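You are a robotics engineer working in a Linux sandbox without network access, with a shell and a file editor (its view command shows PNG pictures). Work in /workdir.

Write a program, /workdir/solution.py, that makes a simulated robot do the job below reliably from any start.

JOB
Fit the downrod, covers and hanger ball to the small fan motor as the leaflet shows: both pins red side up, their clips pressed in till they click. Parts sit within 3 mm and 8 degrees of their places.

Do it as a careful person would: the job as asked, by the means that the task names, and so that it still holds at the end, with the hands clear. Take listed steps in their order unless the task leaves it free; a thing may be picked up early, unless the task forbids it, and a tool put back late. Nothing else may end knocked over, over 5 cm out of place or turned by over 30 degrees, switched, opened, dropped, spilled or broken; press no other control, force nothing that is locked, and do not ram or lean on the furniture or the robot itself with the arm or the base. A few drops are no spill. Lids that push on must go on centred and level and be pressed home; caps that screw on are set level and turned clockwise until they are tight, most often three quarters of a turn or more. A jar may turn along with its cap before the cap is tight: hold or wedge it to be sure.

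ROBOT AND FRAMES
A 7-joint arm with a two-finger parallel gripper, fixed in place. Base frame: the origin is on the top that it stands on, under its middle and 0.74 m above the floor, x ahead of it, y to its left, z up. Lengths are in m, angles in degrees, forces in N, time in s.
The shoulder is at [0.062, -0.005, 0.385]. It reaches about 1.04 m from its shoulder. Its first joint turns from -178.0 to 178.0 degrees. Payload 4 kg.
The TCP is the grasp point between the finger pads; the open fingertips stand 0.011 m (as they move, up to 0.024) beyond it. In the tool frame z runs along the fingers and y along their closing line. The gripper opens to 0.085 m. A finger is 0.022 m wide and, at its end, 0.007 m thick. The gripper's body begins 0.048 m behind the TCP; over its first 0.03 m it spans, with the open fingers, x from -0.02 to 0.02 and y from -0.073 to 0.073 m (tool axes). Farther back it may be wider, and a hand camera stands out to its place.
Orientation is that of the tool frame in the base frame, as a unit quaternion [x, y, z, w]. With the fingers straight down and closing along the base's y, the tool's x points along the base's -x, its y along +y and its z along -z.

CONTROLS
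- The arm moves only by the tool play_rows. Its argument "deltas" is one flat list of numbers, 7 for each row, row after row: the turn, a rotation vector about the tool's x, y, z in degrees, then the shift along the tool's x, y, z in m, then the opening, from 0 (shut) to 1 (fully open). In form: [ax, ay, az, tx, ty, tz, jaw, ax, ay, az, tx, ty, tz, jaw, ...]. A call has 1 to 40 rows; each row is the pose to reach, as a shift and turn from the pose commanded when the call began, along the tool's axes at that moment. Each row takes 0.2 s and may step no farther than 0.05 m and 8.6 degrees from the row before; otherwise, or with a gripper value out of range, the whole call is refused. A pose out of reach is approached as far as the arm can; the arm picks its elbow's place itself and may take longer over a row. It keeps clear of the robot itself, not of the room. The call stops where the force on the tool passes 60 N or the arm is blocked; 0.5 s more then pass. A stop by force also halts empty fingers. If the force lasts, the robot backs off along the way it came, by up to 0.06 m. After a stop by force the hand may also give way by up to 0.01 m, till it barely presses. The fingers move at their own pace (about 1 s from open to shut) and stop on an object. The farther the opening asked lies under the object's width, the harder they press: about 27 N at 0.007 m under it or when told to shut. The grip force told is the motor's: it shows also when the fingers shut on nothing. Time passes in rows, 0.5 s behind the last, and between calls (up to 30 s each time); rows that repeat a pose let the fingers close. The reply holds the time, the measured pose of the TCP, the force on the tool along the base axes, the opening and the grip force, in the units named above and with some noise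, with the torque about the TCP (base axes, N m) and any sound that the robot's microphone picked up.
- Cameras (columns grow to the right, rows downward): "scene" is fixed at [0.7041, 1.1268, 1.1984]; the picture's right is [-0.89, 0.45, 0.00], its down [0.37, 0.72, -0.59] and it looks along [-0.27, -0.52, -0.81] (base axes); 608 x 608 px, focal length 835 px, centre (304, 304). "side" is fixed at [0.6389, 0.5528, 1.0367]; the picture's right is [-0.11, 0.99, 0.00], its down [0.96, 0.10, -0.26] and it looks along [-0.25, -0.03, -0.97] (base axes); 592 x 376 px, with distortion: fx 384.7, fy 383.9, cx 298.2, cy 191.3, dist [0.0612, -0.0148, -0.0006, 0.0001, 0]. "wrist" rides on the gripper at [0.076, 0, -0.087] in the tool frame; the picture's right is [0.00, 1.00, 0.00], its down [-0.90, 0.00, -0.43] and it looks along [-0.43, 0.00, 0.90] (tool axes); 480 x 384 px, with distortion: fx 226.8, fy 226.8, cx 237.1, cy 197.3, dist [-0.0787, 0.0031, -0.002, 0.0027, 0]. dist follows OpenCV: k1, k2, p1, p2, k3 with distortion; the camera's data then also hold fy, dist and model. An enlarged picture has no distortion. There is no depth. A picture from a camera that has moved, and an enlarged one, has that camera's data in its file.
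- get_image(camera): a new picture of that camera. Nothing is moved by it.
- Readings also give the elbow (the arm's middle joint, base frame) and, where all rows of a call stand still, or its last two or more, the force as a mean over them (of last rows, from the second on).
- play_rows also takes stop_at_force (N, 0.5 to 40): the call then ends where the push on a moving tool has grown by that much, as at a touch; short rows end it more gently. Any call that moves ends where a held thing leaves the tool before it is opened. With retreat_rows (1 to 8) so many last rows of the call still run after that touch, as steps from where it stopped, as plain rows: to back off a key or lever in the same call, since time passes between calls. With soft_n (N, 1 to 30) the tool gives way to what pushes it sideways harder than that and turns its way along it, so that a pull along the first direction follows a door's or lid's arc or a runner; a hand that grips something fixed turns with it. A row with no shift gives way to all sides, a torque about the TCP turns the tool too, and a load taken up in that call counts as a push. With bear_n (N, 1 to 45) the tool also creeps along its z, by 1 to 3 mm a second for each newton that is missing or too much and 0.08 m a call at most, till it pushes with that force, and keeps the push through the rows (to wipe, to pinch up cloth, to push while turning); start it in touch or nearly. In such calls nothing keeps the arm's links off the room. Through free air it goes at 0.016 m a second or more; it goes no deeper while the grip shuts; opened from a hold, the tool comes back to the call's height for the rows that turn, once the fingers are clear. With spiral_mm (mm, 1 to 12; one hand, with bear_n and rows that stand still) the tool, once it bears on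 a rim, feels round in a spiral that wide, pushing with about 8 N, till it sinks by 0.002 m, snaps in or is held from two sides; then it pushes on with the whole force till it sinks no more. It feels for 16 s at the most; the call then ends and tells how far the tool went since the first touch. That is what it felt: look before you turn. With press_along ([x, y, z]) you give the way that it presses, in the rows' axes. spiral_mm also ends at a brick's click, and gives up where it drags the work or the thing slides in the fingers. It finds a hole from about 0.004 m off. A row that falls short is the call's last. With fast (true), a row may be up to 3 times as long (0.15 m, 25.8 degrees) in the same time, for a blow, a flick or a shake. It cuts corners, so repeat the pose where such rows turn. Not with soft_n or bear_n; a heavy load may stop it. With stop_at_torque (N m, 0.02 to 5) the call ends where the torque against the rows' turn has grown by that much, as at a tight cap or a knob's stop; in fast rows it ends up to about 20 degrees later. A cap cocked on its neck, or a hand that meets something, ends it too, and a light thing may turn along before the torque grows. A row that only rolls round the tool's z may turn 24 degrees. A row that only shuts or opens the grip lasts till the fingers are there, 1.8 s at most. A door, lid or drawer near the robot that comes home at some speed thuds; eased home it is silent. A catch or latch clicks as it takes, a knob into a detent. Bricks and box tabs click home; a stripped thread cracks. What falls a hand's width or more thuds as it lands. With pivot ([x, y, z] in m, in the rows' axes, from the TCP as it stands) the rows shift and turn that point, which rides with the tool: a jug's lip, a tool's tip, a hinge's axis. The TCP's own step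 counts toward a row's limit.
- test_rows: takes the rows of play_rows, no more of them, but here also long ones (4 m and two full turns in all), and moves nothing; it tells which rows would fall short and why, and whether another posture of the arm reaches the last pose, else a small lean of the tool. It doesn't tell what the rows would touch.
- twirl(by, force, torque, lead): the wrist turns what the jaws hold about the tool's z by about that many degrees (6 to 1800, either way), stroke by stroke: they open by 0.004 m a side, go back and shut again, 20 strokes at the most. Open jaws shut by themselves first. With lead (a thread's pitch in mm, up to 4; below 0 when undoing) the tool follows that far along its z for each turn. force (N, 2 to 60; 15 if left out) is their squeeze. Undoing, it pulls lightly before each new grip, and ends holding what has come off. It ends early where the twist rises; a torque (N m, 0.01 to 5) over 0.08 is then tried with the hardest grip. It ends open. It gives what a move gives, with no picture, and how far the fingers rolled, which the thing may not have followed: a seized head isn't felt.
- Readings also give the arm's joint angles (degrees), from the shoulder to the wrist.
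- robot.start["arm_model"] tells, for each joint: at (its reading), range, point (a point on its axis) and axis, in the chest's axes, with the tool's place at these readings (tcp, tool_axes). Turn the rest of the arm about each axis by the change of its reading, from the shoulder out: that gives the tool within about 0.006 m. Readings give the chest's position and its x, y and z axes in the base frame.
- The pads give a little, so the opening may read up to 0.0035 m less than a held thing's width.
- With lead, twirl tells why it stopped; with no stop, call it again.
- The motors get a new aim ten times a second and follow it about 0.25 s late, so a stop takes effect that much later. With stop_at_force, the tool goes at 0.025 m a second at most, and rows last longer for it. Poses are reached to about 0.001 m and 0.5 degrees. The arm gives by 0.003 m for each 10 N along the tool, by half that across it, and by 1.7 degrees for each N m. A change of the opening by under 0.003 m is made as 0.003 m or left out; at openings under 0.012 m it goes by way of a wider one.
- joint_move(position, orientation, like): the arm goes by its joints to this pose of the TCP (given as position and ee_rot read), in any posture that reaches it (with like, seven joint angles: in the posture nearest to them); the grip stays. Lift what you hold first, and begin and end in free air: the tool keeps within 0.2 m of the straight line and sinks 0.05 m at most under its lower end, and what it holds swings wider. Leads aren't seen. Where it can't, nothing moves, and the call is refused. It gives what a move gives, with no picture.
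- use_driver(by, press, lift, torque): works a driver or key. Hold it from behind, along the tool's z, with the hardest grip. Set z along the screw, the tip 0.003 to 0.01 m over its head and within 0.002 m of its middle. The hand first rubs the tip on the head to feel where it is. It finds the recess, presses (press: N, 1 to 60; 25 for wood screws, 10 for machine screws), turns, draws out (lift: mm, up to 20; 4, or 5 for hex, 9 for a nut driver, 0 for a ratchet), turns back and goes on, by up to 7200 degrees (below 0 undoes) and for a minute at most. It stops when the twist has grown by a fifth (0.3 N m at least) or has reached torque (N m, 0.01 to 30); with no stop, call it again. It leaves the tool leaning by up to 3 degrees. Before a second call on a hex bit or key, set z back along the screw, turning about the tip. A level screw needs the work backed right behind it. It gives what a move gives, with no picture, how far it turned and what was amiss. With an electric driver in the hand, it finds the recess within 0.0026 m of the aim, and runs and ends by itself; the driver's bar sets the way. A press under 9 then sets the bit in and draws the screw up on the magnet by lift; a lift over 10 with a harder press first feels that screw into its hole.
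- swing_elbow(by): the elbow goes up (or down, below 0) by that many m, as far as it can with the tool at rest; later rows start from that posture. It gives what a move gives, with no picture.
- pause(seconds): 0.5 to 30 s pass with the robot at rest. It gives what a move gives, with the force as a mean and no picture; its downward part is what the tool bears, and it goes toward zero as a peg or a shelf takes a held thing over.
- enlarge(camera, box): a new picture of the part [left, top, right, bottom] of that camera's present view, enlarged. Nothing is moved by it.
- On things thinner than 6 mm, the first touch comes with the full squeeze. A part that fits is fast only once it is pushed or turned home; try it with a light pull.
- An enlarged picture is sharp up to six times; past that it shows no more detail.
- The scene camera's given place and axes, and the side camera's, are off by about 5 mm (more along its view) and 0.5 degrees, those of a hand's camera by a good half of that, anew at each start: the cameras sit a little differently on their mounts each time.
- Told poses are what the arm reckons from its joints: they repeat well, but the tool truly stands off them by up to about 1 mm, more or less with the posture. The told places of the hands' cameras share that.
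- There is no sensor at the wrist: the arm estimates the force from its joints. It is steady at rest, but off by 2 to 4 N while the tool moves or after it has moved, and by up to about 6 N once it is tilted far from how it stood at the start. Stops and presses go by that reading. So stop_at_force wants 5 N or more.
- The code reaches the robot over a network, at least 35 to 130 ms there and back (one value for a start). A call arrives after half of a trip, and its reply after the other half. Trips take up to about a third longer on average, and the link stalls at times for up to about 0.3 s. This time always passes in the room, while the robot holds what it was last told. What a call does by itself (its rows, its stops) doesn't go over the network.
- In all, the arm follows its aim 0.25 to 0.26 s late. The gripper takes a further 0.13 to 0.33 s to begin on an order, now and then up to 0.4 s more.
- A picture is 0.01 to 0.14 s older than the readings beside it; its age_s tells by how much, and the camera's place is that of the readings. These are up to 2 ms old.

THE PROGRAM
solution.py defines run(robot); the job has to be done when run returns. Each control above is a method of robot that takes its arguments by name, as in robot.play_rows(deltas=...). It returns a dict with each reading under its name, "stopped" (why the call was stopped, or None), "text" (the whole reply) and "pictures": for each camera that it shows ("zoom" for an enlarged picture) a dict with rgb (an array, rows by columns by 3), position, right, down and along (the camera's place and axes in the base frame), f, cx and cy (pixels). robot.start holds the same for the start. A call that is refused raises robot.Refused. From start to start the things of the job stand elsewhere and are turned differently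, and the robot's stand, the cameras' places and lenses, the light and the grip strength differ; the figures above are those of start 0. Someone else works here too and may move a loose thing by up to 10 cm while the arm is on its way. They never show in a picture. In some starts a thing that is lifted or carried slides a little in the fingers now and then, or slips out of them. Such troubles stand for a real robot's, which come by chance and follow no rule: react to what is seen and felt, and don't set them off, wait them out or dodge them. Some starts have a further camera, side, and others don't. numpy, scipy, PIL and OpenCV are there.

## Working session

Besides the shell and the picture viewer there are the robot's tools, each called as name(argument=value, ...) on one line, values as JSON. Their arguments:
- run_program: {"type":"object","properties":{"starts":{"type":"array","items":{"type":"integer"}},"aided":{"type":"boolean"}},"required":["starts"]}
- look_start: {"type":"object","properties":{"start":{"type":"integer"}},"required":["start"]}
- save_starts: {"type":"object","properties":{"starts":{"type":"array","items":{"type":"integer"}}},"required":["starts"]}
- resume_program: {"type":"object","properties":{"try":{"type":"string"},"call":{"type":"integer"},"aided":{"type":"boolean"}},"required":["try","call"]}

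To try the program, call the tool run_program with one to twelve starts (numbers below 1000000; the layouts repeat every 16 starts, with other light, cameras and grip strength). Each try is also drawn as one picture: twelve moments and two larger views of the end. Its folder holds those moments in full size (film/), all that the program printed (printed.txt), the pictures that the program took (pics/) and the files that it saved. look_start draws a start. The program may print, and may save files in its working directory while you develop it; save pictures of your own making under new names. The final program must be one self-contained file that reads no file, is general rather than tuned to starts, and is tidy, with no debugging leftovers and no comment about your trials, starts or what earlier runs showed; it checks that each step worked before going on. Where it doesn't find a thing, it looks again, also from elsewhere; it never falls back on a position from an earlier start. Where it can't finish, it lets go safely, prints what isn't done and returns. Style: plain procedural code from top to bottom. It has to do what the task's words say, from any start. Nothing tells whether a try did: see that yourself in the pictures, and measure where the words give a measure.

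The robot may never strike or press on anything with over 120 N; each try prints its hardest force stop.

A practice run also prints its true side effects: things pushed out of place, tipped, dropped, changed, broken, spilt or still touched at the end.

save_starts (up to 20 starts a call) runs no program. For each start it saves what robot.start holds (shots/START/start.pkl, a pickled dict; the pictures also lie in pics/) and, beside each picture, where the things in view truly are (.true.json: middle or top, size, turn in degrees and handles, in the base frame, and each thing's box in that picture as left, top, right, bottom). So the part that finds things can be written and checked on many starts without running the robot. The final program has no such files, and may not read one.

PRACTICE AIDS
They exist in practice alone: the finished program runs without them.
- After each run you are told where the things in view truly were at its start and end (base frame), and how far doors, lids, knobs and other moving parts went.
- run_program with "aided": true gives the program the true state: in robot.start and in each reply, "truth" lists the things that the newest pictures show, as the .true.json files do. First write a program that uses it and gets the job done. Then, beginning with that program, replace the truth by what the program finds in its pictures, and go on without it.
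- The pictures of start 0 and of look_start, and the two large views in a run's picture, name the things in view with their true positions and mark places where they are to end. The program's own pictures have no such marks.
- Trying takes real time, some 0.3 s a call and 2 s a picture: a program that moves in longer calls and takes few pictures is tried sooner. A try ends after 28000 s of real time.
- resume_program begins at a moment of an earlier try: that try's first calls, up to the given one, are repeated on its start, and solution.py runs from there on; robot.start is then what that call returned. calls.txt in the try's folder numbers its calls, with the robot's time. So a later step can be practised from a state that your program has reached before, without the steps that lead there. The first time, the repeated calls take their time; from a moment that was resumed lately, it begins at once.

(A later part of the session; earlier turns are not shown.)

```bash
cd /workdir && sed -n 1,520p src/h_fit.py
```

```text
# ---------------------------------------------------------------- places on the motor

# In the leaflet's order: what each part goes on, and its seat in that part's frame.
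SEATS = {"rod": ("motor", (0, 0, 91)), "lower pin": ("motor", (SLEEVE, 0, LOWER_HOLE)),
         "lower clip": ("lower pin", -PIN_HOLE * X - CLIP_PIVOT), "cover": ("rod", (0, 0, -9)), "ring": ("rod", (0, 0, 53)),
         "canopy": ("rod", (0, 0, 63)), "ball": ("rod", (0, 0, 104)), "upper pin": ("ball", (SLEEVE, 0, BALL_HOLE)),
         "upper clip": ("upper pin", -PIN_HOLE * X - CLIP_PIVOT)}
# Parts that are lined up with the motor however their hosts have turned, and the point of the host that they go by.
SQUARE_WITH_MOTOR = {"ball": (0, 0, 136), "upper pin": (0, 0, BALL_HOLE),
                     "lower clip": (-PIN_HOLE, 0, 0), "upper clip": (-PIN_HOLE, 0, 0)}
# The loose part whose cross holes a pin has to find.
PIERCED = {"lower pin": "rod", "upper pin": "ball"}
# How far from its seat a part is halted to be lined up, and from where on it has entered its way there.
HALTS = dict(rod=(62, 46, 40, 35), pin=(58, 51, 48.5, 46), clip=(24, 21, 18, 15.3), cover=(185, 168, 163, 112),
             ring=(120, 104, 36, 30), canopy=(110, 94, 24, 19), ball=(72, 60, 55, 51))
ENTRY = dict(rod=32, pin=42, clip=12, cover=160, ring=99, canopy=89, ball=48)
# The point of a part to look at while it is fitted, and how much round it.
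FOCUS = dict(rod=((0, 0, 10), 110), pin=((-30, 0, 0), 90), clip=((0, 3, 12), 55), cover=((0, 0, 45), 150),
             ring=((0, 0, 0), 100), canopy=((0, 0, 20), 150), ball=((0, 0, 15), 100))
# How far a fitted part may have shifted since it was last seen.
PLAY = dict(rod=(0.2, 0.2, 0.2, 0.6, 0.6, 1), pin=(0.8, 0.3, 0.3, 2.5, 0.6, 0.6), clip=(1, 1, 1.5, 3, 3, 4),
            cover=(0.6, 0.6, 0.5, 0.6, 0.6, 1), ring=(0.6, 0.6, 1, 1, 1, 1), canopy=(0.8, 0.8, 1, 1, 1, 1),
            ball=(0.8, 0.8, 0.3, 0.5, 0.5, 0.7))
IN_THE_FINGERS = np.array([1.5, 0.4, 1.5, 1.5, 3, 1.5])


def way_out(name):
    """The direction, in the part's frame, from which it is pushed to its seat."""
    return X if kind(name) == "pin" else Z


def seat_of(name, short=0.0):
    """Where a part is to end, or so far short of that."""
    host, place = SEATS[name]
    T = things[host]["T"]
    if name in SQUARE_WITH_MOTOR:
        point, motor = SQUARE_WITH_MOTOR[name], things["motor"]["T"]
        T = shift(carry(T, point) - carry(motor, point)) @ motor
    return T @ shift(place + short * way_out(name))


def off_seat(name):
    return inverse(seat_of(name)) @ pose_of(name)


def misfit(name):
    """How far a part is short of its seat, how far beside the way to it, and by how much it is turned."""
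    D = off_seat(name)
    short = float(D[:3, 3] @ way_out(name))
    angle = angle_between(D[:3, 2], Z) if things[name]["shape"].get("plain") else apart(D, np.eye(4))[1]
    return short, float(np.linalg.norm(D[:3, 3] - short * way_out(name))), angle


def roll_of(name):
    """How far a pin or a clip is turned about the pin's axis."""
    return heading(off_seat(name)[1:3, 1])


def yaw_of(name):
    """How far a part is turned about the vertical."""
    return heading(off_seat(name)[:3, 0])


def is_seated(name):
    short, beside, angle = misfit(name)
    return abs(short) < 2.5 and beside < 3 and angle < (4 if name in ("rod", "ball") else 6)


def is_entered(name):
    """Whether the part is so far on its way that it can only be moved along it."""
    short, beside, _ = misfit(name)
    return -10 < short < ENTRY[kind(name)] and beside < 12


def lies_in_hole(name):
    """Whether this is a pin so far in that it can only slide and roll."""
    return kind(name) == "pin" and is_entered(name) and misfit(name)[0] < 30


def stands_in_pin(name):
    """Whether this is a clip that has been let go with its leg in the pin's hole, however the pin has rolled."""
    if kind(name) != "clip" or things[name]["held"] or things[name].get("lost"):
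        return False
    *aside, along = carry(inverse(off_seat(name)), CLIP_PIVOT)
    return np.hypot(*aside) < 4 and 3 < along < 14


def stands_askew(name):
    """Whether a clip is out of line with its pin, and it is still worth trying to square it. Once clicked it can't turn."""
    thing = things[name]
    if not stands_in_pin(name) or "clicked" in thing:
        return False
    return thing.get("upset") or angle_between(off_seat(name)[:3, 0], X) > 5.5 + thing.get("squared", 0)


def needs_pin_set(name):
    """Whether the pin has to be set right for this clip: it is not home, or it has rolled aside with the clip.

    The lower pin is out of sight later on, so it is left with the least roll."""
    thing, pin = things[name], SEATS[name][0]
    if not stands_in_pin(name):
        return not is_done(pin)
    most = 20 if not has_clicked(name) else 2.5 if pin == "lower pin" else 5.5
    return (misfit(pin)[0] > 2 or abs(roll_of(name)) > most) and thing.get("righted", 0) < 3


def is_barred(name):
    """Whether this is a pin whose cross holes have turned away before it is in."""
    return name in PIERCED and not is_entered(name) and abs(wrapped(yaw_of(PIERCED[name]), 180)) > 4


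def is_done(name):
    thing = things[name]
    return not thing["held"] and not thing.get("lost") and ("clicked" in thing if kind(name) == "clip" else is_seated(name))


# ---------------------------------------------------------------- watching the part at hand

def hosts_of(name):
    """The fitted parts to measure along with this one, each allowed its play, and the motor if it is near."""
    host = SEATS[name][0]
    free = [n for n in (host, "ball" if name == "upper clip" else "rod") if n not in ("motor", name)]
    for n in free:
        doubt(things[n], PLAY[kind(n)])
    return list(dict.fromkeys(free)), ["motor"] if name in ("rod", "lower pin", "lower clip", "cover") else []


def doubt_grip(body, way, spread):
    """Doubts how a part sits in the fingers. A clip can only lie flat between the pads."""
    flat = 0.1 if "wire" in body["shape"] else 1.0
    return doubt(body, spread * [1, 1, 1, flat, 1, flat], inverse(body["T"]) @ shift(way["pinch"]))


def spun_guesses(name):
    """Ways in which the rod or the ball may have turned about its axis."""
    thing = things[name]
    spins = range(-40, 41, 8) if name in ("rod", "ball") else ()
    return [doubt(dict(thing, T=thing["T"] @ turn(Z, spin)), [1, 1, 1, 1, 1, 4]) for spin in spins]


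def rolled_guesses(name):
    """Ways in which a pin may lie in its hole."""
    thing, short = things[name], misfit(name)[0]
    frame = inverse(tool_now()) if thing["held"] else np.eye(4)
    poses = [frame @ seat_of(name, s) @ turn(X, roll) for s in {0, 6, 3 * round(short / 3)} for roll in range(0, 360, 15)]
    return [doubt(dict(T=T, shape=thing["shape"], held=thing["held"]), [3, 0.5, 0.5, 8, 1, 1]) for T in poses]


def standing_guesses(name, rolls):
    """Ways in which a clip may stand in its pin's hole. Its straight leg alone would pass for a clip seen edge-on."""
    yaws, play = ((0,), 3) if "clicked" in things[name] else (range(-30, 31, 15), 10)
    poses = [seat_of(name, 0.5) @ turned_about(turn(Z, yaw), CLIP_PIVOT, turn(X, roll)) for roll in rolls for yaw in yaws]
    return [doubt(dict(things[name], T=T), [1, 1, 1, 8, 3, play], shift(CLIP_PIVOT)) for T in poses]


def slid_guesses(name):
    """Ways in which the held part may have slid down or swung between the pads, or been squared up by them."""
    thing = things[name]
    pinch, down, starts = thing["way"]["pinch"], unit(-tool_now()[2, :3] * [1, 0, 1]), [thing["T"]]
    if kind(name) == "pin":
        face = max((side * thing["T"][:3, k] for k in (1, 2) for side in (1, -1)), key=lambda normal: normal[1])
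        squared = turned_about(thing["T"], pinch, aligning(face, Y))
        starts = [squared, thing["T"]] if angle_between(face, Y) > 4 else [squared]
    poses = [shift(length * down) @ turned_about(T, pinch, turn(Y, angle))
             for T, angle, length in product(starts, range(-36, 37, 9), (0, 5, 10, 15))]
    return [doubt_grip(dict(T=T, shape=thing["shape"], held=True), thing["way"], 2 * IN_THE_FINGERS) for T in poses]


def finds_it_slid(name, gain):
    """Looks whether quite another pose of the held part agrees better by so much, and if so takes note of that."""
    thing = things[name]
    views = both_cameras(middle_of(name), frame_size(thing["shape"]) + 30)
    before = best_fit(views, [thing], [thing], bystanders(), (0,))[0]
    guesses = rolled_guesses(name) if lies_in_hole(name) else slid_guesses(name) + spun_guesses(name)
    quality, _, body = likeliest(views, name, guesses)
    if quality < max(SEEN, before + gain):
        return False
    thing.update(T=body["T"], anchor=body["T"], quality=0.0)
    return True


def sees_load(name, free=(), fixed=(), wider=0.0):
    """Measures how the held part sits in the fingers, together with the given things. Returns whether it is seen.

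    The wrist camera alone tells little of a part's place between the pads: it only corrects what both cameras saw last."""
    thing, (point, size) = things[name], FOCUS[kind(name)]
    free_pin = kind(name) == "pin" and not is_entered(name)
    for again in (True, False):
        views = both_cameras(carry(pose_of(name), point), size + wider)
        wrist, scene = (share_in_sight(view, name) for view in views)
        if wrist + scene < 0.2:
            return True
        from_both = scene > (0.35 if free_pin else 0.2)
        slack = 1.0 if from_both else 0.1 if free_pin or kind(name) == "clip" else 0.4
        thing["T"] = thing["T" if from_both else "anchor"]
        doubt_grip(thing, thing["way"], IN_THE_FINGERS * [slack, 1, slack, 1, slack, 1])
        quality = observe(views, [name, *free], fixed)
        edge_on = kind(name) == "clip" and not from_both
        gain = 0.1 if free_pin and not from_both else 0.04
        if quality > max(0.7, thing["quality"] - 0.07) or edge_on or not (again and finds_it_slid(name, gain)):
            break
    thing.update(quality=quality, from_both=from_both, anchor=thing["T" if from_both else "anchor"])
    return quality > SEEN


def look_at_load(name, wider=0.0):
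    """Measures the held part against what it is to go on."""
    if not sees_load(name, *hosts_of(name), wider):
        raise Trouble(f"the {name} is not seen in the fingers")


def has_slid(name):
    """Whether the part sits in the fingers too differently from the grip that was planned."""
    way = things[name]["way"]
    distance, angle = apart(*(T @ shift(way["pinch"]) for T in (way["T"], inverse(things[name]["T"]))))
    return distance > 3 or angle > 6


def follow_motor():
    """Measures whether the motor has slid on the board, by the lowest part that shows, and moves all on it along."""
    stack = ["motor"] + [n for n in SEATS if is_entered(n) and not things[n]["held"] and not things[n].get("lost")]
    lead, height = ("ball", 220) if "ball" in stack else ("rod", 215) if "cover" in stack else ("motor", 105)
    before = doubt_resting(things[lead], [2, 2, 0.02, 0.01, 0.01, 0.7 if lead == "motor" else 0.05])["T"]
    observe(both_cameras(carry(things["motor"]["T"], height * Z), 90), [lead])
    slid = things[lead]["T"] @ inverse(before)
    for name in stack:
        things[name]["T"] = slid @ (before if name == lead else things[name]["T"])


def sees_in_place(name):
    """Measures a part that rests on the motor against what it rests on. Returns whether it is seen."""
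    thing, spread = things[name], 3 * np.array(PLAY[kind(name)])
    views = both_cameras(middle_of(name), frame_size(thing["shape"]) + 25)
    guesses, fair = (rolled_guesses(name), 0.75) if lies_in_hole(name) else (spun_guesses(name), 0.85)
    if guesses and (before := best_fit(views, [doubt(thing, spread)], [thing], bystanders(), (0,))[0]) < fair:
        quality, _, body = likeliest(views, name, guesses)
        if quality > before + 0.06:
            thing["T"] = body["T"]
    free, fixed = hosts_of(name)
    doubt(thing, spread)
    thing["quality"] = observe(views, [name, *free], fixed)
    return thing["quality"] > SEEN


def sees_standing(name, views):
    """Measures how a clip stands in its pin, which is also the best measure of the pin's roll. Returns whether it does."""
    thing, pin = things[name], SEATS[name][0]
    quality, _, body = likeliest(views, name, standing_guesses(name, range(-12, 13, 6)))
    if quality < 0.8:
        quality, _, body = likeliest(views, name, standing_guesses(name, range(-110, 111, 10)))
    thing.update(T=body["T"], lost=quality < 0.7)
    if not stands_in_pin(name):
        return False
    things[pin].update(T=things[pin]["T"] @ turn(X, roll_of(name) - roll_of(pin) + (0 if "clicked" in thing else 5)), lost=False)
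    free, fixed = hosts_of(name)
    doubt(thing, PLAY["clip"], shift(CLIP_PIVOT))
    thing["quality"] = observe(views, [name, *free], fixed)
    return stands_in_pin(name)


def look_at_resting(name):
    thing = things[name]
    if is_entered(name):
        sees_in_place(name)
    else:
        tilt = 4 if kind(name) == "pin" else 2
        if kind(name) == "pin" and thing["T"][2, 0] < -0.99:   # on its head it can only stand plumb
            thing["T"], tilt = turned_about(thing["T"], thing["T"][:3, 3], aligning(-thing["T"][:3, 0], Z)), 0.2
        doubt_resting(thing, [1, 1, 0.7, 2, 2, 2] if kind(name) == "clip" else [2, 2, 1, tilt, tilt, 3])
        thing["quality"] = observe(both_cameras(middle_of(name), frame_size(thing["shape"])), [name])
    if thing["quality"] < SEEN:
        thing["lost"] = True
        raise Trouble(f"the {name} is not seen where it was")


def inspect_pin(name):
    """Looks down on a pin in its hole for how far it is in and where its red face points."""
    look_from(carry(things[name]["T"], 5.5 * X), heading(seat_of(name)[:3, 0]), 0, 200)
    follow_motor()
    quality, _, body = likeliest(both_cameras(middle_of(name), 110), name, rolled_guesses(name))
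    things[name].update(T=body["T"], lost=quality < SEEN)


def inspect_clip(name):
    """Looks at a clip that should stand in its pin: face-on and, if that leaves open how it is turned, from the side.

    One that has clicked can't have left its pin, nor that its hole."""
    (pin, place), clicked, views = SEATS[name], "clicked" in things[name], []
    for azimuth, lean in (0, 25), (65, 15), (-65, 15):
        look_from(carry(seat_of(name), 20 * Z), heading(-seat_of(name)[:3, 0]) + azimuth, lean, 190)
        follow_motor()
        views = both_cameras(carry(seat_of(name), 18 * Z), 100) + views
        if sees_standing(name, views) and (clicked or len(views) > 2 or share_in_sight(views[1], name) > 0.4):
            return
    things[name]["lost"] = True
    inspect_pin(pin)
    things[pin]["lost"] &= not clicked
    things[name].update(T=things[pin]["T"] @ shift(place), lost=not clicked)


def look_at_fitted(name):
    """Measures a part that has been let go on the motor, if need be from other sides; if it is not there, it is lost."""
    thing, short = things[name], misfit(name)[0]
    sunk = shift(-short * seat_of(name)[:3, 2]) @ thing["T"]
    guesses = [thing["T"]] if kind(name) == "pin" or short < 1 else [sunk, thing["T"]]
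    for azimuth in (None, 0, 90, -90):
        if azimuth is not None:
            look_from(middle_of(name), outward(middle_of(name)) + azimuth, -5, 260)
        for thing["T"] in guesses:
            thing["lost"] = not sees_in_place(name)
            if not thing["lost"]:
                return
    if lies_in_hole(name):
        inspect_pin(name)


# ---------------------------------------------------------------- taking and laying down

def steer(name, pose, **how):
    """Moves the held part from where it is seen to be to the pose."""
    return glide(pose @ inverse(pose_of(name)) @ rig["aim"], **how)


def withdraw(distance=50.0):
    """Takes the open hand away by the clearest of a few straight ways."""
    back, closing = -rig["aim"][:3, 2], rig["aim"][:3, 1]

    def room(way):
        poses = [shift(way * h) @ tool_now() for h in (3, 7, 12, 20, 30, distance)]
        return sum(min(hand_room(T, rig["width"], ["table"]), 4) for T in poses) - 100 * (not in_reach(poses[-1], 3))

    inward = unit((rig["arm"]["points"][0] - rig["aim"][:3, 3]) * [1, 1, 0])
    ways = [Z, back, unit(back + Z), unit(back + 0.5 * inward), unit(Z + 0.5 * inward), unit(back - 0.5 * back[2] * Z)]
    way = max(ways, key=room)
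    glide(shift(10 * unit(way - closing * (way @ closing))) @ rig["aim"], shift(way * distance) @ rig["aim"], pace=8)


def ready_jaws(opening):
    """Orders an opening for the empty hand, once nothing stands between the fingers or close beside them.

    The fingers would leave out a small change, so that is made by way of a wider opening."""
    openings = [opening + 8, opening] if 0.7 < abs(rig["width"] - opening) < 3.5 else [opening]
    for _ in range(5):
        if min(hand_room(tool_now(), width, ["table"]) for width in np.linspace(rig["width"], openings[0], 8)) > 5:
            break
        withdraw(35)
    for opening in openings:
        set_jaws(opening)


def let_go(name):
    """Opens the fingers and takes the hand away.

    For a clip they open no wider than the rod beside it allows, and leave it straight away from the pin, not to roll that."""
    thing = things[name]
    thing.update(T=pose_of(name), held=False)
    for opening in (5.5, 6.5, 8) if kind(name) == "clip" else (thing["way"]["opening"],):
        if rig["width"] < thing["gripped"] + 2:
            set_jaws(opening)
    if stands_in_pin(name):
        glide(shift(thing["T"][:3, :3] @ [0, 4, 17]) @ rig["aim"], pace=3, stop_at_force=10)
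    withdraw()


def as_gripped(name):
    """The pose in which a part is to be taken. A clip that leans in its block is set square, or it would jam there."""
    T = things[name]["T"]
    if kind(name) != "clip" or T[2, 2] < 0.95 or is_entered(name):
        return T
    across = kit()[:3, 0] * np.sign(kit()[:3, 0] @ T[:3, 0])
    return turned_about(T, carry(T, CLIP_FOOT + 5 * Z), aligning(T[:3, 0], across))


def pick(name, way):
    """Comes down on the part and takes it. Returns False if it turns out not to lie as the grip needs it."""
    thing = things[name]
    if kind(name) == "clip":
        look_from(middle_of(name), heading(-thing["T"][:3, 0]), 25, 190)
        look_at_resting(name)
    ready_jaws(way["opening"])
    travel(above(thing["T"] @ way["T"], 45, way))
    for height in (15, 0):
        look_at_resting(name)
        if np.isinf(cost_of_taking(name, way, as_gripped(name), -0.8)):
            return False
        onto = as_gripped(name) @ way["T"]
        if glide(above(onto, height, way) @ inverse(tool_now()) @ rig["aim"], pace=3 if height else 1.5, stop_at_force=8):
            raise Trouble(f"the hand met something on its way to the {name}")
    in_hand = shift((inverse(tool_now()) @ onto)[:3, 3] * [1, 0, 1]) @ inverse(way["T"])
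    set_jaws(max(0.0, way["width"] - 8))
    if rig["width"] > way["width"] + 1:
        glide(rig["aim"], dwell=3)
    if not max(0.5, way["width"] - 4) < rig["width"] < way["width"] + 2.5:
        set_jaws(way["opening"])
        thing["lost"] = True
        rig["missed"].append(onto)
        raise Trouble(f"the fingers did not close on the {name}")
    thing.update(T=in_hand, anchor=in_hand, held=True, way=way, gripped=rig["width"])
    return True


def lift(name):
    """Lifts the part that was just taken; one that sticks is left where it is."""
    start = rig["aim"]
    freed = start @ shift(0, 0, -30) if things[name]["way"].get("ducks") else shift(0, 0, 14) @ start
    if glide(freed, pace=2.5, stop_at_force=9 if kind(name) == "clip" else 20):
        glide(start, pace=2, stop_at_force=9)
        let_go(name)
        raise Trouble(f"the {name} sticks")
    glide(shift(0, 0, 16) @ freed, raised(freed, 31), pace=5)
    leave_the_edge(name)
    if not sees_load(name):
        raise Trouble(f"the {name} is not seen in the fingers")


def leave_the_edge(name):
    """Carries a part that was lifted near the board's edge in over it, as far as the way is clear."""
    start, middle = rig["aim"], middle_of(name)
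    steps = [length * turn(Z, azimuth)[:3, 0] for length in (30, 60, 90, 120) for azimuth in range(0, 360, 20)]
    gains = [(safety(middle + step) - safety(middle) - 0.15 * np.linalg.norm(step), shift(step) @ start) for step in steps]
    for T in best_first(gains, 10) if inside_board(middle) < 60 else []:
        if way_is_clear([T], [12]):
            return glide(T, pace=5, stop_at_force=10)


def sidesteps(name, step):
    """Small steps to the sides of a part's way in, first across the edges of the cross holes."""
    first = Z if kind(name) == "pin" else X
    return [step * k * side for k in (1, 2, 3) for side in (first, -first, Y, -Y)]


def lay_down(name, place):
    """Sets the held part down by feel, then looks how it has come to rest."""
    travel_low(shift(0, 0, 45) @ place @ inverse(things[name]["T"]), 0, 12, pace=5, stop_at_force=12)
    for height in (28, 14) if kind(name) in ("rod", "clip") else (6,):
        sees_load(name)
        steer(name, shift(0, 0, height) @ place, pace=4, stop_at_force=6)
    for aside in [0 * X] + sidesteps(name, 0.5):
        steer(name, shift(0, 0, -0.5) @ place @ shift(aside), pace=1.2, stop_at_force=6)
        if kind(name) != "clip" or pose_of(name)[2, 3] < place[2, 3] + 4:
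            break
        steer(name, shift(0, 0, 13) @ place @ shift(aside), pace=2)
    let_go(name)
    if kind(name) != "clip":
        look_from(middle_of(name), outward(middle_of(name)), -10, 260)
        if not recognise(name, things[name]["T"], fallen=True):
            things[name]["lost"] = True


def put_aside(name):
    """Lays the held part down on an open spot: upright if the grip allows that, else as it hangs."""
    part, way = kind(name), present_grip(name)
    for gap, rest in product((0, 12), (rests(part)[0], grounded(part, pose_of(name)))):
        for poses in places(name, rest) if clears_floor(part, shift(0, 0, gap) @ rest, way) else []:
            for _, place in cheapest(poses, lambda T: cost_of_taking(name, way, shift(0, 0, gap) @ T, -0.8), 18):
                return lay_down(name, shift(0, 0, gap) @ place)
    raise Impasse(f"there is no place to put the {name} down")


def goals_for(name, first, last=0.0):
    """The ways through which the part may go, from so far short of its seat to so far.

    A symmetric part may go in with a spin; a pin that lies rolled in its hole may be left with some of that roll."""
    options = [(0, 0, 0)]
    if things[name]["shape"].get("plain"):
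        options = [(0, spin, 0) for spin in range(0, 360, 15)]
    elif name in ("rod", "ball"):
        options = [(abs(wrapped(spin - yaw_of(name))), spin, 0) for spin in (0, 180)]
    elif kind(name) == "pin" and is_entered(name):
        options += [(5 * abs(roll), 0, roll) for roll in range(-150, 151, 15) if abs(roll) < abs(roll_of(name)) - 20]
    stops = list(np.linspace(last, first, int((first - last) / 45) + 2))
    if kind(name) == "clip" and not things[name]["held"]:
        stops.append(last - 2)
    return [dict(cost=cost, spin=spin, roll=roll, short=last,
                 poses=[seat_of(name, short) @ turn(Z, spin) @ turn(X, roll) for short in stops]) for cost, spin, roll in options]


def aimed(name, way, goal):
    """The grip together with where it is to leave the part. A symmetric part's turn is counted from that goal."""
    thing, spin = things[name], turn(Z, goal["spin"])
    thing["T"] = thing["T"] @ inverse(spin)
    return dict(way, T=spin @ way["T"], short=goal["short"], roll=goal["roll"])


def exchange(name):
    """Names the other end of the rod its top, or gives the name of the first pin or clip to the second."""
    if name == "rod":
        things[name]["T"] = things[name]["T"] @ shift(0, 0, ROD_LENGTH) @ turn(Y, 180)
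    else:
        twin = name.replace("lower", "upper")
        things[name], things[twin] = things[twin], things[name]


def choose_plan(name):
    """A grip, then either the goal to push the part to or the place to lay it down for a better grip.

    As a last resort there is neither: the part is just to be taken out of its corner."""
    if is_entered(name):
        rolled = kind(name) == "pin" and abs(roll_of(name)) > 5
        return plan_taking(name, goals_for(name, max(misfit(name)[0], 0)), False, rolling_grips() if rolled else ())
    choice = not things[name]["held"] and name in ("rod", "lower pin", "lower clip")
    resorts = dict(pin=[(0, True), (14, False), (14, True)], clip=[(6, False), (0, True)]).get(kind(name), [(0, True)])
    for last, relay in [(0, False), *resorts]:
        for _ in range(1 + choice):
            if plan := plan_taking(name, goals_for(name, HALTS[kind(name)][0], last), relay):
                return plan
            if choice:
                exchange(name)
    if not things[name]["held"]:
        ways = (dict(way, ducks=ducks) for ducks in (False, True) for way in grips(kind(name)))
        for _, way in cheapest(ways, lambda way: cost_of_taking(name, way, things[name]["T"]), 12):
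            return way, None, None
    return None


def follow_plan(name, way, goal, place):
    """Takes the part as planned, and lays it down again if that is the plan. Returns whether it is held ready to be fitted."""
    entered = is_entered(name)
    if goal:
        way = aimed(name, way, goal)
```

```bash
cd /workdir && sed -n 520,990p src/h_fit.py
```

```text
        way = aimed(name, way, goal)
    if held():
        things[name].update(way=way, anchor=things[name]["T"])
    elif not pick(name, way):
        return False
    elif not entered:
        lift(name)
    if has_slid(name):
        return False
    if place is not None:
        lay_down(name, place)
    elif goal is None:
        put_aside(name)
    return goal is not None


def fetch(name):
    """Gets the part into a grip in which it can be fitted. Where there is none, it looks at the part anew, once."""
    for fitted in filter(is_done, ("cover", "ring", "canopy")):   # their seats on the rod are known better than they are seen
        things[fitted]["T"] = seat_of(fitted)
    looked_anew = False
    for _ in range(12):
        lost = [n for n, thing in things.items() if thing.get("lost")]
        if lost and not held():
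            search(lost, [middle_of(n) for n in lost])
        plan = choose_plan(name)
        if plan is None and held():
            free_hand()
        elif plan is None and (looked_anew or is_entered(name)):
            break
        elif plan is None:
            things[name]["lost"] = looked_anew = True
            rig["missed"].clear()
        elif follow_plan(name, *plan):
            return
    raise Impasse(f"there is no way to take the {name}")


# ---------------------------------------------------------------- fitting parts

def push(name, short, force=None, pace=1.5):
    """Pushes the held part on till it is so far short of its seat. Returns whether it met that force first.

    With no force to stop at, it goes in one quick stroke."""
    way = things["motor"]["T"][:3, :3] @ way_out(name)
    how = dict(pace=pace, stop_at_force=force) if force else {}
    return glide(shift(way * (short - misfit(name)[0])) @ rig["aim"], **how)


def is_shown(name, tools, joints):
    """Whether the scene camera sees the held part with the tool at the first of these poses, and it can go through them all."""
    points = hand_points(rig["width"])
    if joints is None or not in_reach(tools[0], 3) or any(clearance(carry(T, points)) < 3 for T in steps_through(tools, 8)):
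        return False
    view = dict(make_view(rig["cameras"]["scene"], "scene"), tool=tools[0], links=links(joints, 14))
    return share_in_sight(view, name) > 0.45


def shows_clip(name, stations):
    tools = [seat_of(name) @ shift(station) @ inverse(things[name]["T"]) for station in stations]
    return can_stand(tools[0], 4) and is_shown(name, tools, postures(tools[0], rig["joints"])[0])


def amended_aim(name, station, aim):
    """The aim that brings the held part to this station by the last look, merged with that by the looks before.

    The arm stops a little off each time, and the wrist camera alone misjudges a pin's height."""
    seen = seat_of(name) @ shift(station) @ inverse(pose_of(name)) @ rig["aim"]
    if aim is None:
        return seen
    unsure = kind(name) == "pin" and not things[name].get("from_both")
    return part_way(aim, seen, 0.25 if unsure else 0.5 if apart(aim, seen)[0] < 1.5 else 1.0)


def show_pin(name, station):
    """Where the hand hides the held pin from the scene camera, turns it aside for a look. Returns the aim that this gives."""
    start, head, back, aim = rig["aim"], pose_of(name)[:3, 3], shift(6 * seat_of(name)[:3, 0]), None
    for yaw in (0, 25, -25, 40, -40, 55, -55):
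        aside = back @ turned_about(start, head, turn(Z, yaw))
        joints = settle_near(aside, rig["joints"])
        if is_shown(name, [aside, start], joints) and not (yaw and beyond_range(joints, 4).any()):
            if yaw:
                glide(aside, pace=3)
                look_at_load(name, wider=30)
                aim = amended_aim(name, station, None)
                glide(start, pace=3)
            break
    return aim


def stations_of(name):
    """Where the part is halted on its way in, from its seat.

    A clip is first held where both cameras see it, the ball where it doesn't hide the rod from the wrist camera."""
    halts, tool = [short * way_out(name) for short in HALTS[kind(name)]], inverse(things[name]["T"])
    if name == "ball":
        beside = halts[0] - 45 * unit(tool[:3, 0] * [1, 1, 0])
        return [beside, *halts] if can_stand(seat_of(name) @ shift(beside) @ tool, 10) else halts
    if kind(name) != "clip":
        return halts
    beside = np.array([-30.0, 0, 44])
    farther = (0, 0, 40), (-40, 0, 0), (-30, -40, 40), (-40, 0, 60), (-80, -40, 40)
    ways = [[beside]] + [[beside + step, beside] for step in farther]
    return next((way for way in ways if shows_clip(name, way)), ways[0]) + halts


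def bring_in(name):
    """Carries the held part to its way in and along that till it is about to enter. Returns False if it slides on the way."""
    stations = stations_of(name)
    travel_low(seat_of(name) @ shift(stations[0]) @ inverse(things[name]["T"]), OVER_LOOSE_PARTS, 20)
    follow_motor()
    aim = show_pin(name, stations[-1]) if kind(name) == "pin" else None
    for here, onward in zip(stations, stations[1:]):
        look_at_load(name, wider=2 * np.linalg.norm(np.cross(here, way_out(name))))
        if has_slid(name) and not is_entered(name):
            return False
        aim = amended_aim(name, stations[-1], aim)
        if glide(shift(seat_of(name)[:3, :3] @ (onward - stations[-1])) @ aim, pace=3, stop_at_force=8):
            break
    return True


def roll_by(pin, degrees):
    """Turns the hand, and with it a pin in its hole, about the hole's axis."""
    head, axis, angles = pose_of(pin)[:3, 3], seat_of(pin)[:3, 0], np.linspace(0, degrees, 2 + int(abs(degrees) / 10))[1:]
    if degrees:
        glide(*[turned_about(rig["aim"], head, turn(axis, angle)) for angle in angles], pace=1, stop_at_force=8)
    if not things[pin]["held"]:
        things[pin]["T"] = things[pin]["T"] @ turn(X, degrees)


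def roll_upright(name):
    """Rolls the held pin in its hole till it stands as this grip is to leave it."""
    for _ in range(4):
        look_at_load(name)
        roll = roll_of(name) - things[name]["way"]["roll"]
        if abs(roll) < 1.5:
            return
        roll_by(name, -np.clip(0.95 * roll, -90, 90))


def step_aside(name, line, step):
    """Moves the hand across the part's way in, to this step beside the point where it stood before."""
    axes = seat_of(name)[:3, :3]
    aside = ((line - rig["aim"][:3, 3]) @ axes + step) * (1 - way_out(name))
    glide(shift(axes @ aside) @ rig["aim"], pace=1)


def slide_home(name):
    """Lowers the part to its seat; where it catches on an edge, eases it back and tries a little to the side."""
    caught, tries, steps = np.inf, 0, sidesteps(name, 0.9)
    for _ in range(30):
        stopped = push(name, -0.6, min(7 + tries / 2, 10))
        look_at_load(name)
        left = misfit(name)[0]
        if left < 7:
            return
        push(name, left + (3 if stopped else 5), 15)
        if left < caught - 2:
            look_at_load(name)
            steer(name, seat_of(name, misfit(name)[0]), pace=1, stop_at_force=12)
            line, tries = rig["aim"][:3, 3], 0
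        if tries == len(steps):
            break
        step_aside(name, line, steps[tries])
        caught, tries = left, tries + 1
    raise Trouble(f"the {name} does not slide home")


def push_through(name):
    """Pushes a pin through the cross holes; where it catches, draws it back till the rod stands free and tries to the side.

    Quick strokes carry the upper pin's tip over the holes' edges, on which it is apt to lodge and tip the rod."""
    end, line, stood, steps = things[name]["way"]["short"], rig["aim"][:3, 3], things["motor"]["T"], sidesteps(name, 0.5)
    while steps and apart(stood, things["motor"]["T"])[0] < 25:
        left, seat = misfit(name)[0], seat_of(name)
        target = max(end - 1.2, 27 if left > 31 else 8 if left > 12 else -2)
        stopped = push(name, target, None if name == "upper pin" and target > 0 else 7)
        follow_motor()
        look_at_load(name)
        left = misfit(name)[0]
        if target < end and left < end + 5.5:
            return
        if stopped or left > target + 4:
            push(name, left + min(apart(seat, seat_of(name))[0], 9) + 6, 15, pace=3)
            step_aside(name, line, steps.pop(0) * (2 if left > 39 else 1))
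            follow_motor()
    raise Trouble(f"the {name} does not slide home")


def find_hole(name):
    """Sinks the clip's straight leg into the pin's hole."""
    for aside in sidesteps(name, 0.6)[:6]:
        push(name, min(misfit(name)[0], 5), 6, pace=0.8)
        look_at_load(name)
        short, beside, _ = misfit(name)
        if short < 8 and beside < 2.2:
            return
        if short < 11.5 or abs(roll_of(SEATS[name][0])) > 10:
            break
        push(name, HALTS["clip"][-2], 15)
        look_at_load(name)
        steer(name, seat_of(name, HALTS["clip"][-1]) @ shift(aside), pace=3, stop_at_force=8)
    raise Trouble(f"the {name} does not find the pin's hole")


def has_clicked(name):
    """Whether the clip has been heard to snap home, which it may also do as the load comes off it."""
    if "snap" in rig.pop("heard", ""):
        things[name].update(clicked=True, righted=0)
    return "clicked" in things[name]


def press_down(name, line, down, length):
    """Presses a clip in small steps till it clicks, the tool going through a point and at most so far beyond it.

    Under load the arm yields to the side, and under mere fingertips the rod tips away; each step makes up for that."""
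    bias, line = rig["force"], line - seat_of(name)[:3, 3]
    for _ in range(50):
        off = seat_of(name)[:3, 3] + line - tool_now()[:3, 3]
        if has_clicked(name) or np.linalg.norm(rig["force"] - bias) > 33 or -off @ down > length:
            return
        aside = off - down * (off @ down)
        step = 1.2 if held() or np.linalg.norm(aside) < 1.5 else 0.0
        glide(shift(0.85 * aside + step * down) @ rig["aim"], pace=0.7)
        if not (held() or has_clicked(name)):
            follow_motor()


def ease_up(name):
    """Draws a held clip that has not clicked up a little and lets it down again, in case it has gone past its seat."""
    start = rig["aim"]
    for height in np.arange(0.6, 3.1, 0.6):
        if has_clicked(name):
            return
        glide(shift(0, 0, height) @ start, pace=0.7)
    if not has_clicked(name):
        glide(start, pace=0.7)


def to_hole(name):
    """The level step that would bring a clip's tip to where it belongs, and draw the pin fully home."""
    seat = seat_of(name) @ shift(-max(0.45, misfit(SEATS[name][0])[0]), 0, 0)
    return -seat[:3, :2] @ (inverse(seat) @ pose_of(name))[:2, 3]


def best_reach(name, ways):
    """The best of these ways for the empty hand to come to a clip in its pin; a tight one only if there is no other."""
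    goal = goals_for(name, 30)[0]
    for slack in (0, 1, 2, 3):
        for _, way in cheapest(ways, lambda way: way["cost"] + cost_of_fitting(name, dict(way, slack=slack), goal, {}), 8):
            return way
    raise Trouble(f"there is no way to reach the {name}")


def reach_for_clip(name, way, point, last):
    """Brings the empty fingers down to so high over a clip in its pin, lined up on this point of it.

    Returns where the tool would touch it."""
    def on_clip():
        return shift(carry(pose_of(name), point) - carry(seat_of(name), point)) @ seat_of(name) @ way["T"]

    ready_jaws(way["opening"])
    travel(shift(0, 0, 35) @ on_clip())
    for height, pace in (14, 2), (last, 0.8):
        follow_motor()
        glide(shift(0, 0, height) @ on_clip() @ inverse(tool_now()) @ rig["aim"], pace=pace, stop_at_force=8)
    return on_clip()[:3, 3]


def press_from_above(name):
    """Presses a clip that stands in its pin home with the fingertips, straight towards the pin's axis, or it would topple.

    A narrow gap between them keeps the loop from swivelling, but at the top of the rod it would drag that aside."""
    _, aside, up = carry(off_seat(name), CLIP_TOP) - CLIP_PIVOT
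    slant, gap = -heading((up, aside)), 4.5 if name == "lower clip" else 0.0
    way, down = best_reach(name, fingertip_presses(slant, gap)), -(seat_of(name) @ turn(X, slant))[:3, 2]
    press_down(name, reach_for_clip(name, way, CLIP_PIVOT, 3), down, 7)
    glide(shift(-12 * down) @ rig["reading"], pace=3)
    withdraw(40)
    if not has_clicked(name):
        things[name]["upset"] = True
        raise Trouble(f"the {name} did not click")


def square_up(name):
    """Shuts the fingers on the loop of a clip that stands askew in its pin, and turns it into line."""
    thing, yaw = things[name], yaw_of(name)
    thing.update(squared=thing.get("squared", 0) + 1, upset=False)
    square = best_reach(name, loop_pinches())
    way = best_reach(name, [dict(square, T=turn(Z, a) @ square["T"], cost=20 * abs(a - yaw), yaw=a)
                            for a in np.linspace(yaw, 0, 6)])
    reach_for_clip(name, way, 24 * Z, 0)
    set_jaws(0)
    glide(turned_about(rig["aim"], carry(thing["T"], 24 * Z), turn(Z, -way["yaw"])), pace=1, dwell=3, stop_at_force=8)
    ease_up(name)
    thing.update(T=inverse(tool_now()) @ seat_of(name, misfit(name)[0]), held=True, gripped=rig["width"])
    let_go(name)


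def right_pin(name):
    """Takes a clip's pin by its head and sets it right. A clip that stands in it goes along."""
    thing, pin, goes_along = things[name], SEATS[name][0], stands_in_pin(name)
    free_hand()
    before = things[pin]["T"]
    thing["righted"] = thing.get("righted", 0) + goes_along
    fetch(pin)
    fit_held(pin)
    if goes_along:
        thing["T"] = things[pin]["T"] @ inverse(before) @ thing["T"]


def click_home(name):
    """Presses the held clip into its pin, then rolls the pin back upright.

    The upper clip is leant till the middle of its loop is over the pin, or the press would tip the rod."""
    pin, centring, lean = SEATS[name][0], to_hole(name), 6 if name == "upper clip" else 0
    down = -(seat_of(name) @ turn(X, lean))[:3, 2]
    roll_by(pin, lean)
    unloaded, line = shift(centring) @ rig["aim"], tool_now()[:3, 3] + centring
    press_down(name, line, down, misfit(name)[0] + 4.5)
    glide(shift(down * ((tool_now()[:3, 3] - line) @ down + 0.3)) @ unloaded, pace=1.5)
    off = line - tool_now()[:3, 3]
    glide(shift(off - down * (off @ down)) @ rig["aim"], pace=0.7)
    ease_up(name)
    for _ in range(3):
        sees_in_place(pin)
        if abs(roll_of(pin)) < 3.5:
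            break
        roll_by(pin, -np.clip(0.9 * roll_of(pin), -6, 6))


def set_clip(name):
    """Puts the held clip into its pin. It is left standing there if the grip can't press it home, or it slides up the pads."""
    thing = things[name]
    find_hole(name)
    if thing["way"]["short"] == 0:
        click_home(name)
    thing["T"] = inverse(tool_now()) @ seat_of(name, 0 if has_clicked(name) else 1.2)


def fit_held(name):
    """Fits the part that is held, lets go and looks at it. Does nothing more if it slides on its way there."""
    if not is_entered(name):
        if not bring_in(name):
            return
    elif kind(name) == "pin":
        roll_upright(name)
    else:
        look_at_load(name)
        steer(name, seat_of(name, misfit(name)[0] + 0.5), pace=3, stop_at_force=8)
    if kind(name) == "clip":
        set_clip(name)
    elif kind(name) == "pin":
        push_through(name)
    else:
        slide_home(name)
    let_go(name)
    if kind(name) != "clip":
        look_at_fitted(name)


def back_off(name):
    """Gets the hand away from the work. A part that would stay where it is on its way in is left there."""
    if not held():
        return withdraw()
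    short, beside, _ = misfit(name)
    if is_entered(name) and dict(clip="clicked" in things[name], pin=short < 22).get(kind(name), True):
        let_go(name)
    elif beside < 12 and short < HALTS[kind(name)][0]:
        push(name, HALTS[kind(name)][0], 15)


def free_hand():
    """Lets go of what is held, if anything: where it is, or else on the board."""
    if held():
        back_off(held())
    if held():
        put_aside(held())


def recover(name):
    """After trouble, backs off and looks at what may have been upset. A clip is kept in the fingers."""
    back_off(held() or name)
    if held() and kind(held()) != "clip":
        put_aside(held())
    if kind(name) != "clip":
        if not held() and is_entered(name):
            look_at_fitted(name)
        if name in PIERCED and (things[name].get("lost") or not is_entered(name)):
            look_from(seat_of(name)[:3, 3], outward(seat_of(name)[:3, 3]), -5, 220)
            follow_motor()
            sees_in_place(PIERCED[name])
    elif not held() and np.linalg.norm(off_seat(name)[:3, 3]) < 25:
        inspect_clip(name)
    elif lies_in_hole(SEATS[name][0]):
        inspect_pin(SEATS[name][0])


def work_on(name):
    """Does what the part, or for a clip its pin, needs next. Returns False if it needs nothing more."""
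    if kind(name) == "clip" and needs_pin_set(name):
        right_pin(name)
    elif stands_askew(name):
        square_up(name)
    elif is_barred(name):
        free_hand()
        fetch(PIERCED[name])
        fit_held(PIERCED[name])
    elif is_done(name):
        return False
    elif stands_in_pin(name):
        press_from_above(name)
    else:
        fetch(name)
        fit_held(name)
    if stands_in_pin(name):
        inspect_clip(name)
    return True


def fit_part(name):
    """Works on the part till it is seen to be fitted; tries anew when something goes wrong."""
    troubled = False
    for _ in range(18):
        try:
            if troubled:
                recover(name)
            troubled = False
            if not work_on(name):
                return
        except Impasse:
            if held() or not is_done(name):
                raise
            return
        except Trouble as trouble:
            print(f"Trying again: {trouble}.")
            troubled = True
    if held() or not is_done(name):
        raise Impasse(f"the {name} could not be fitted")


def survey():
    """Finds the kit, measures the cameras on it and finds the parts."""
    find_kit()
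    calibrate()
    over(230, -50)
    calibrate_scene_camera()
    for name in ("lower clip", "upper clip"):
        things[name] = estimate(holder_poses(name)[0], PLAY["clip"], SHAPES["clip"])
    search(["cover", "canopy", "rod", "ball", "ring", "lower pin", "upper pin"])


def run(robot):
    set_up(robot)
    left = list(SEATS)
    try:
        survey()
        while left:
            fit_part(left[0])
            if misfit(name := left.pop(0))[2] > 8:
                print(f"The {name} is in, but does not seem to stand square.")
    except (Trouble, robot.Refused) as trouble:
        print(f"Stopped: {trouble}. Not fitted: {', '.join(left)}.")
    with suppress(Trouble, robot.Refused):
        free_hand()
        glide(raised(rig["aim"], 60), stop_at_force=15)
```

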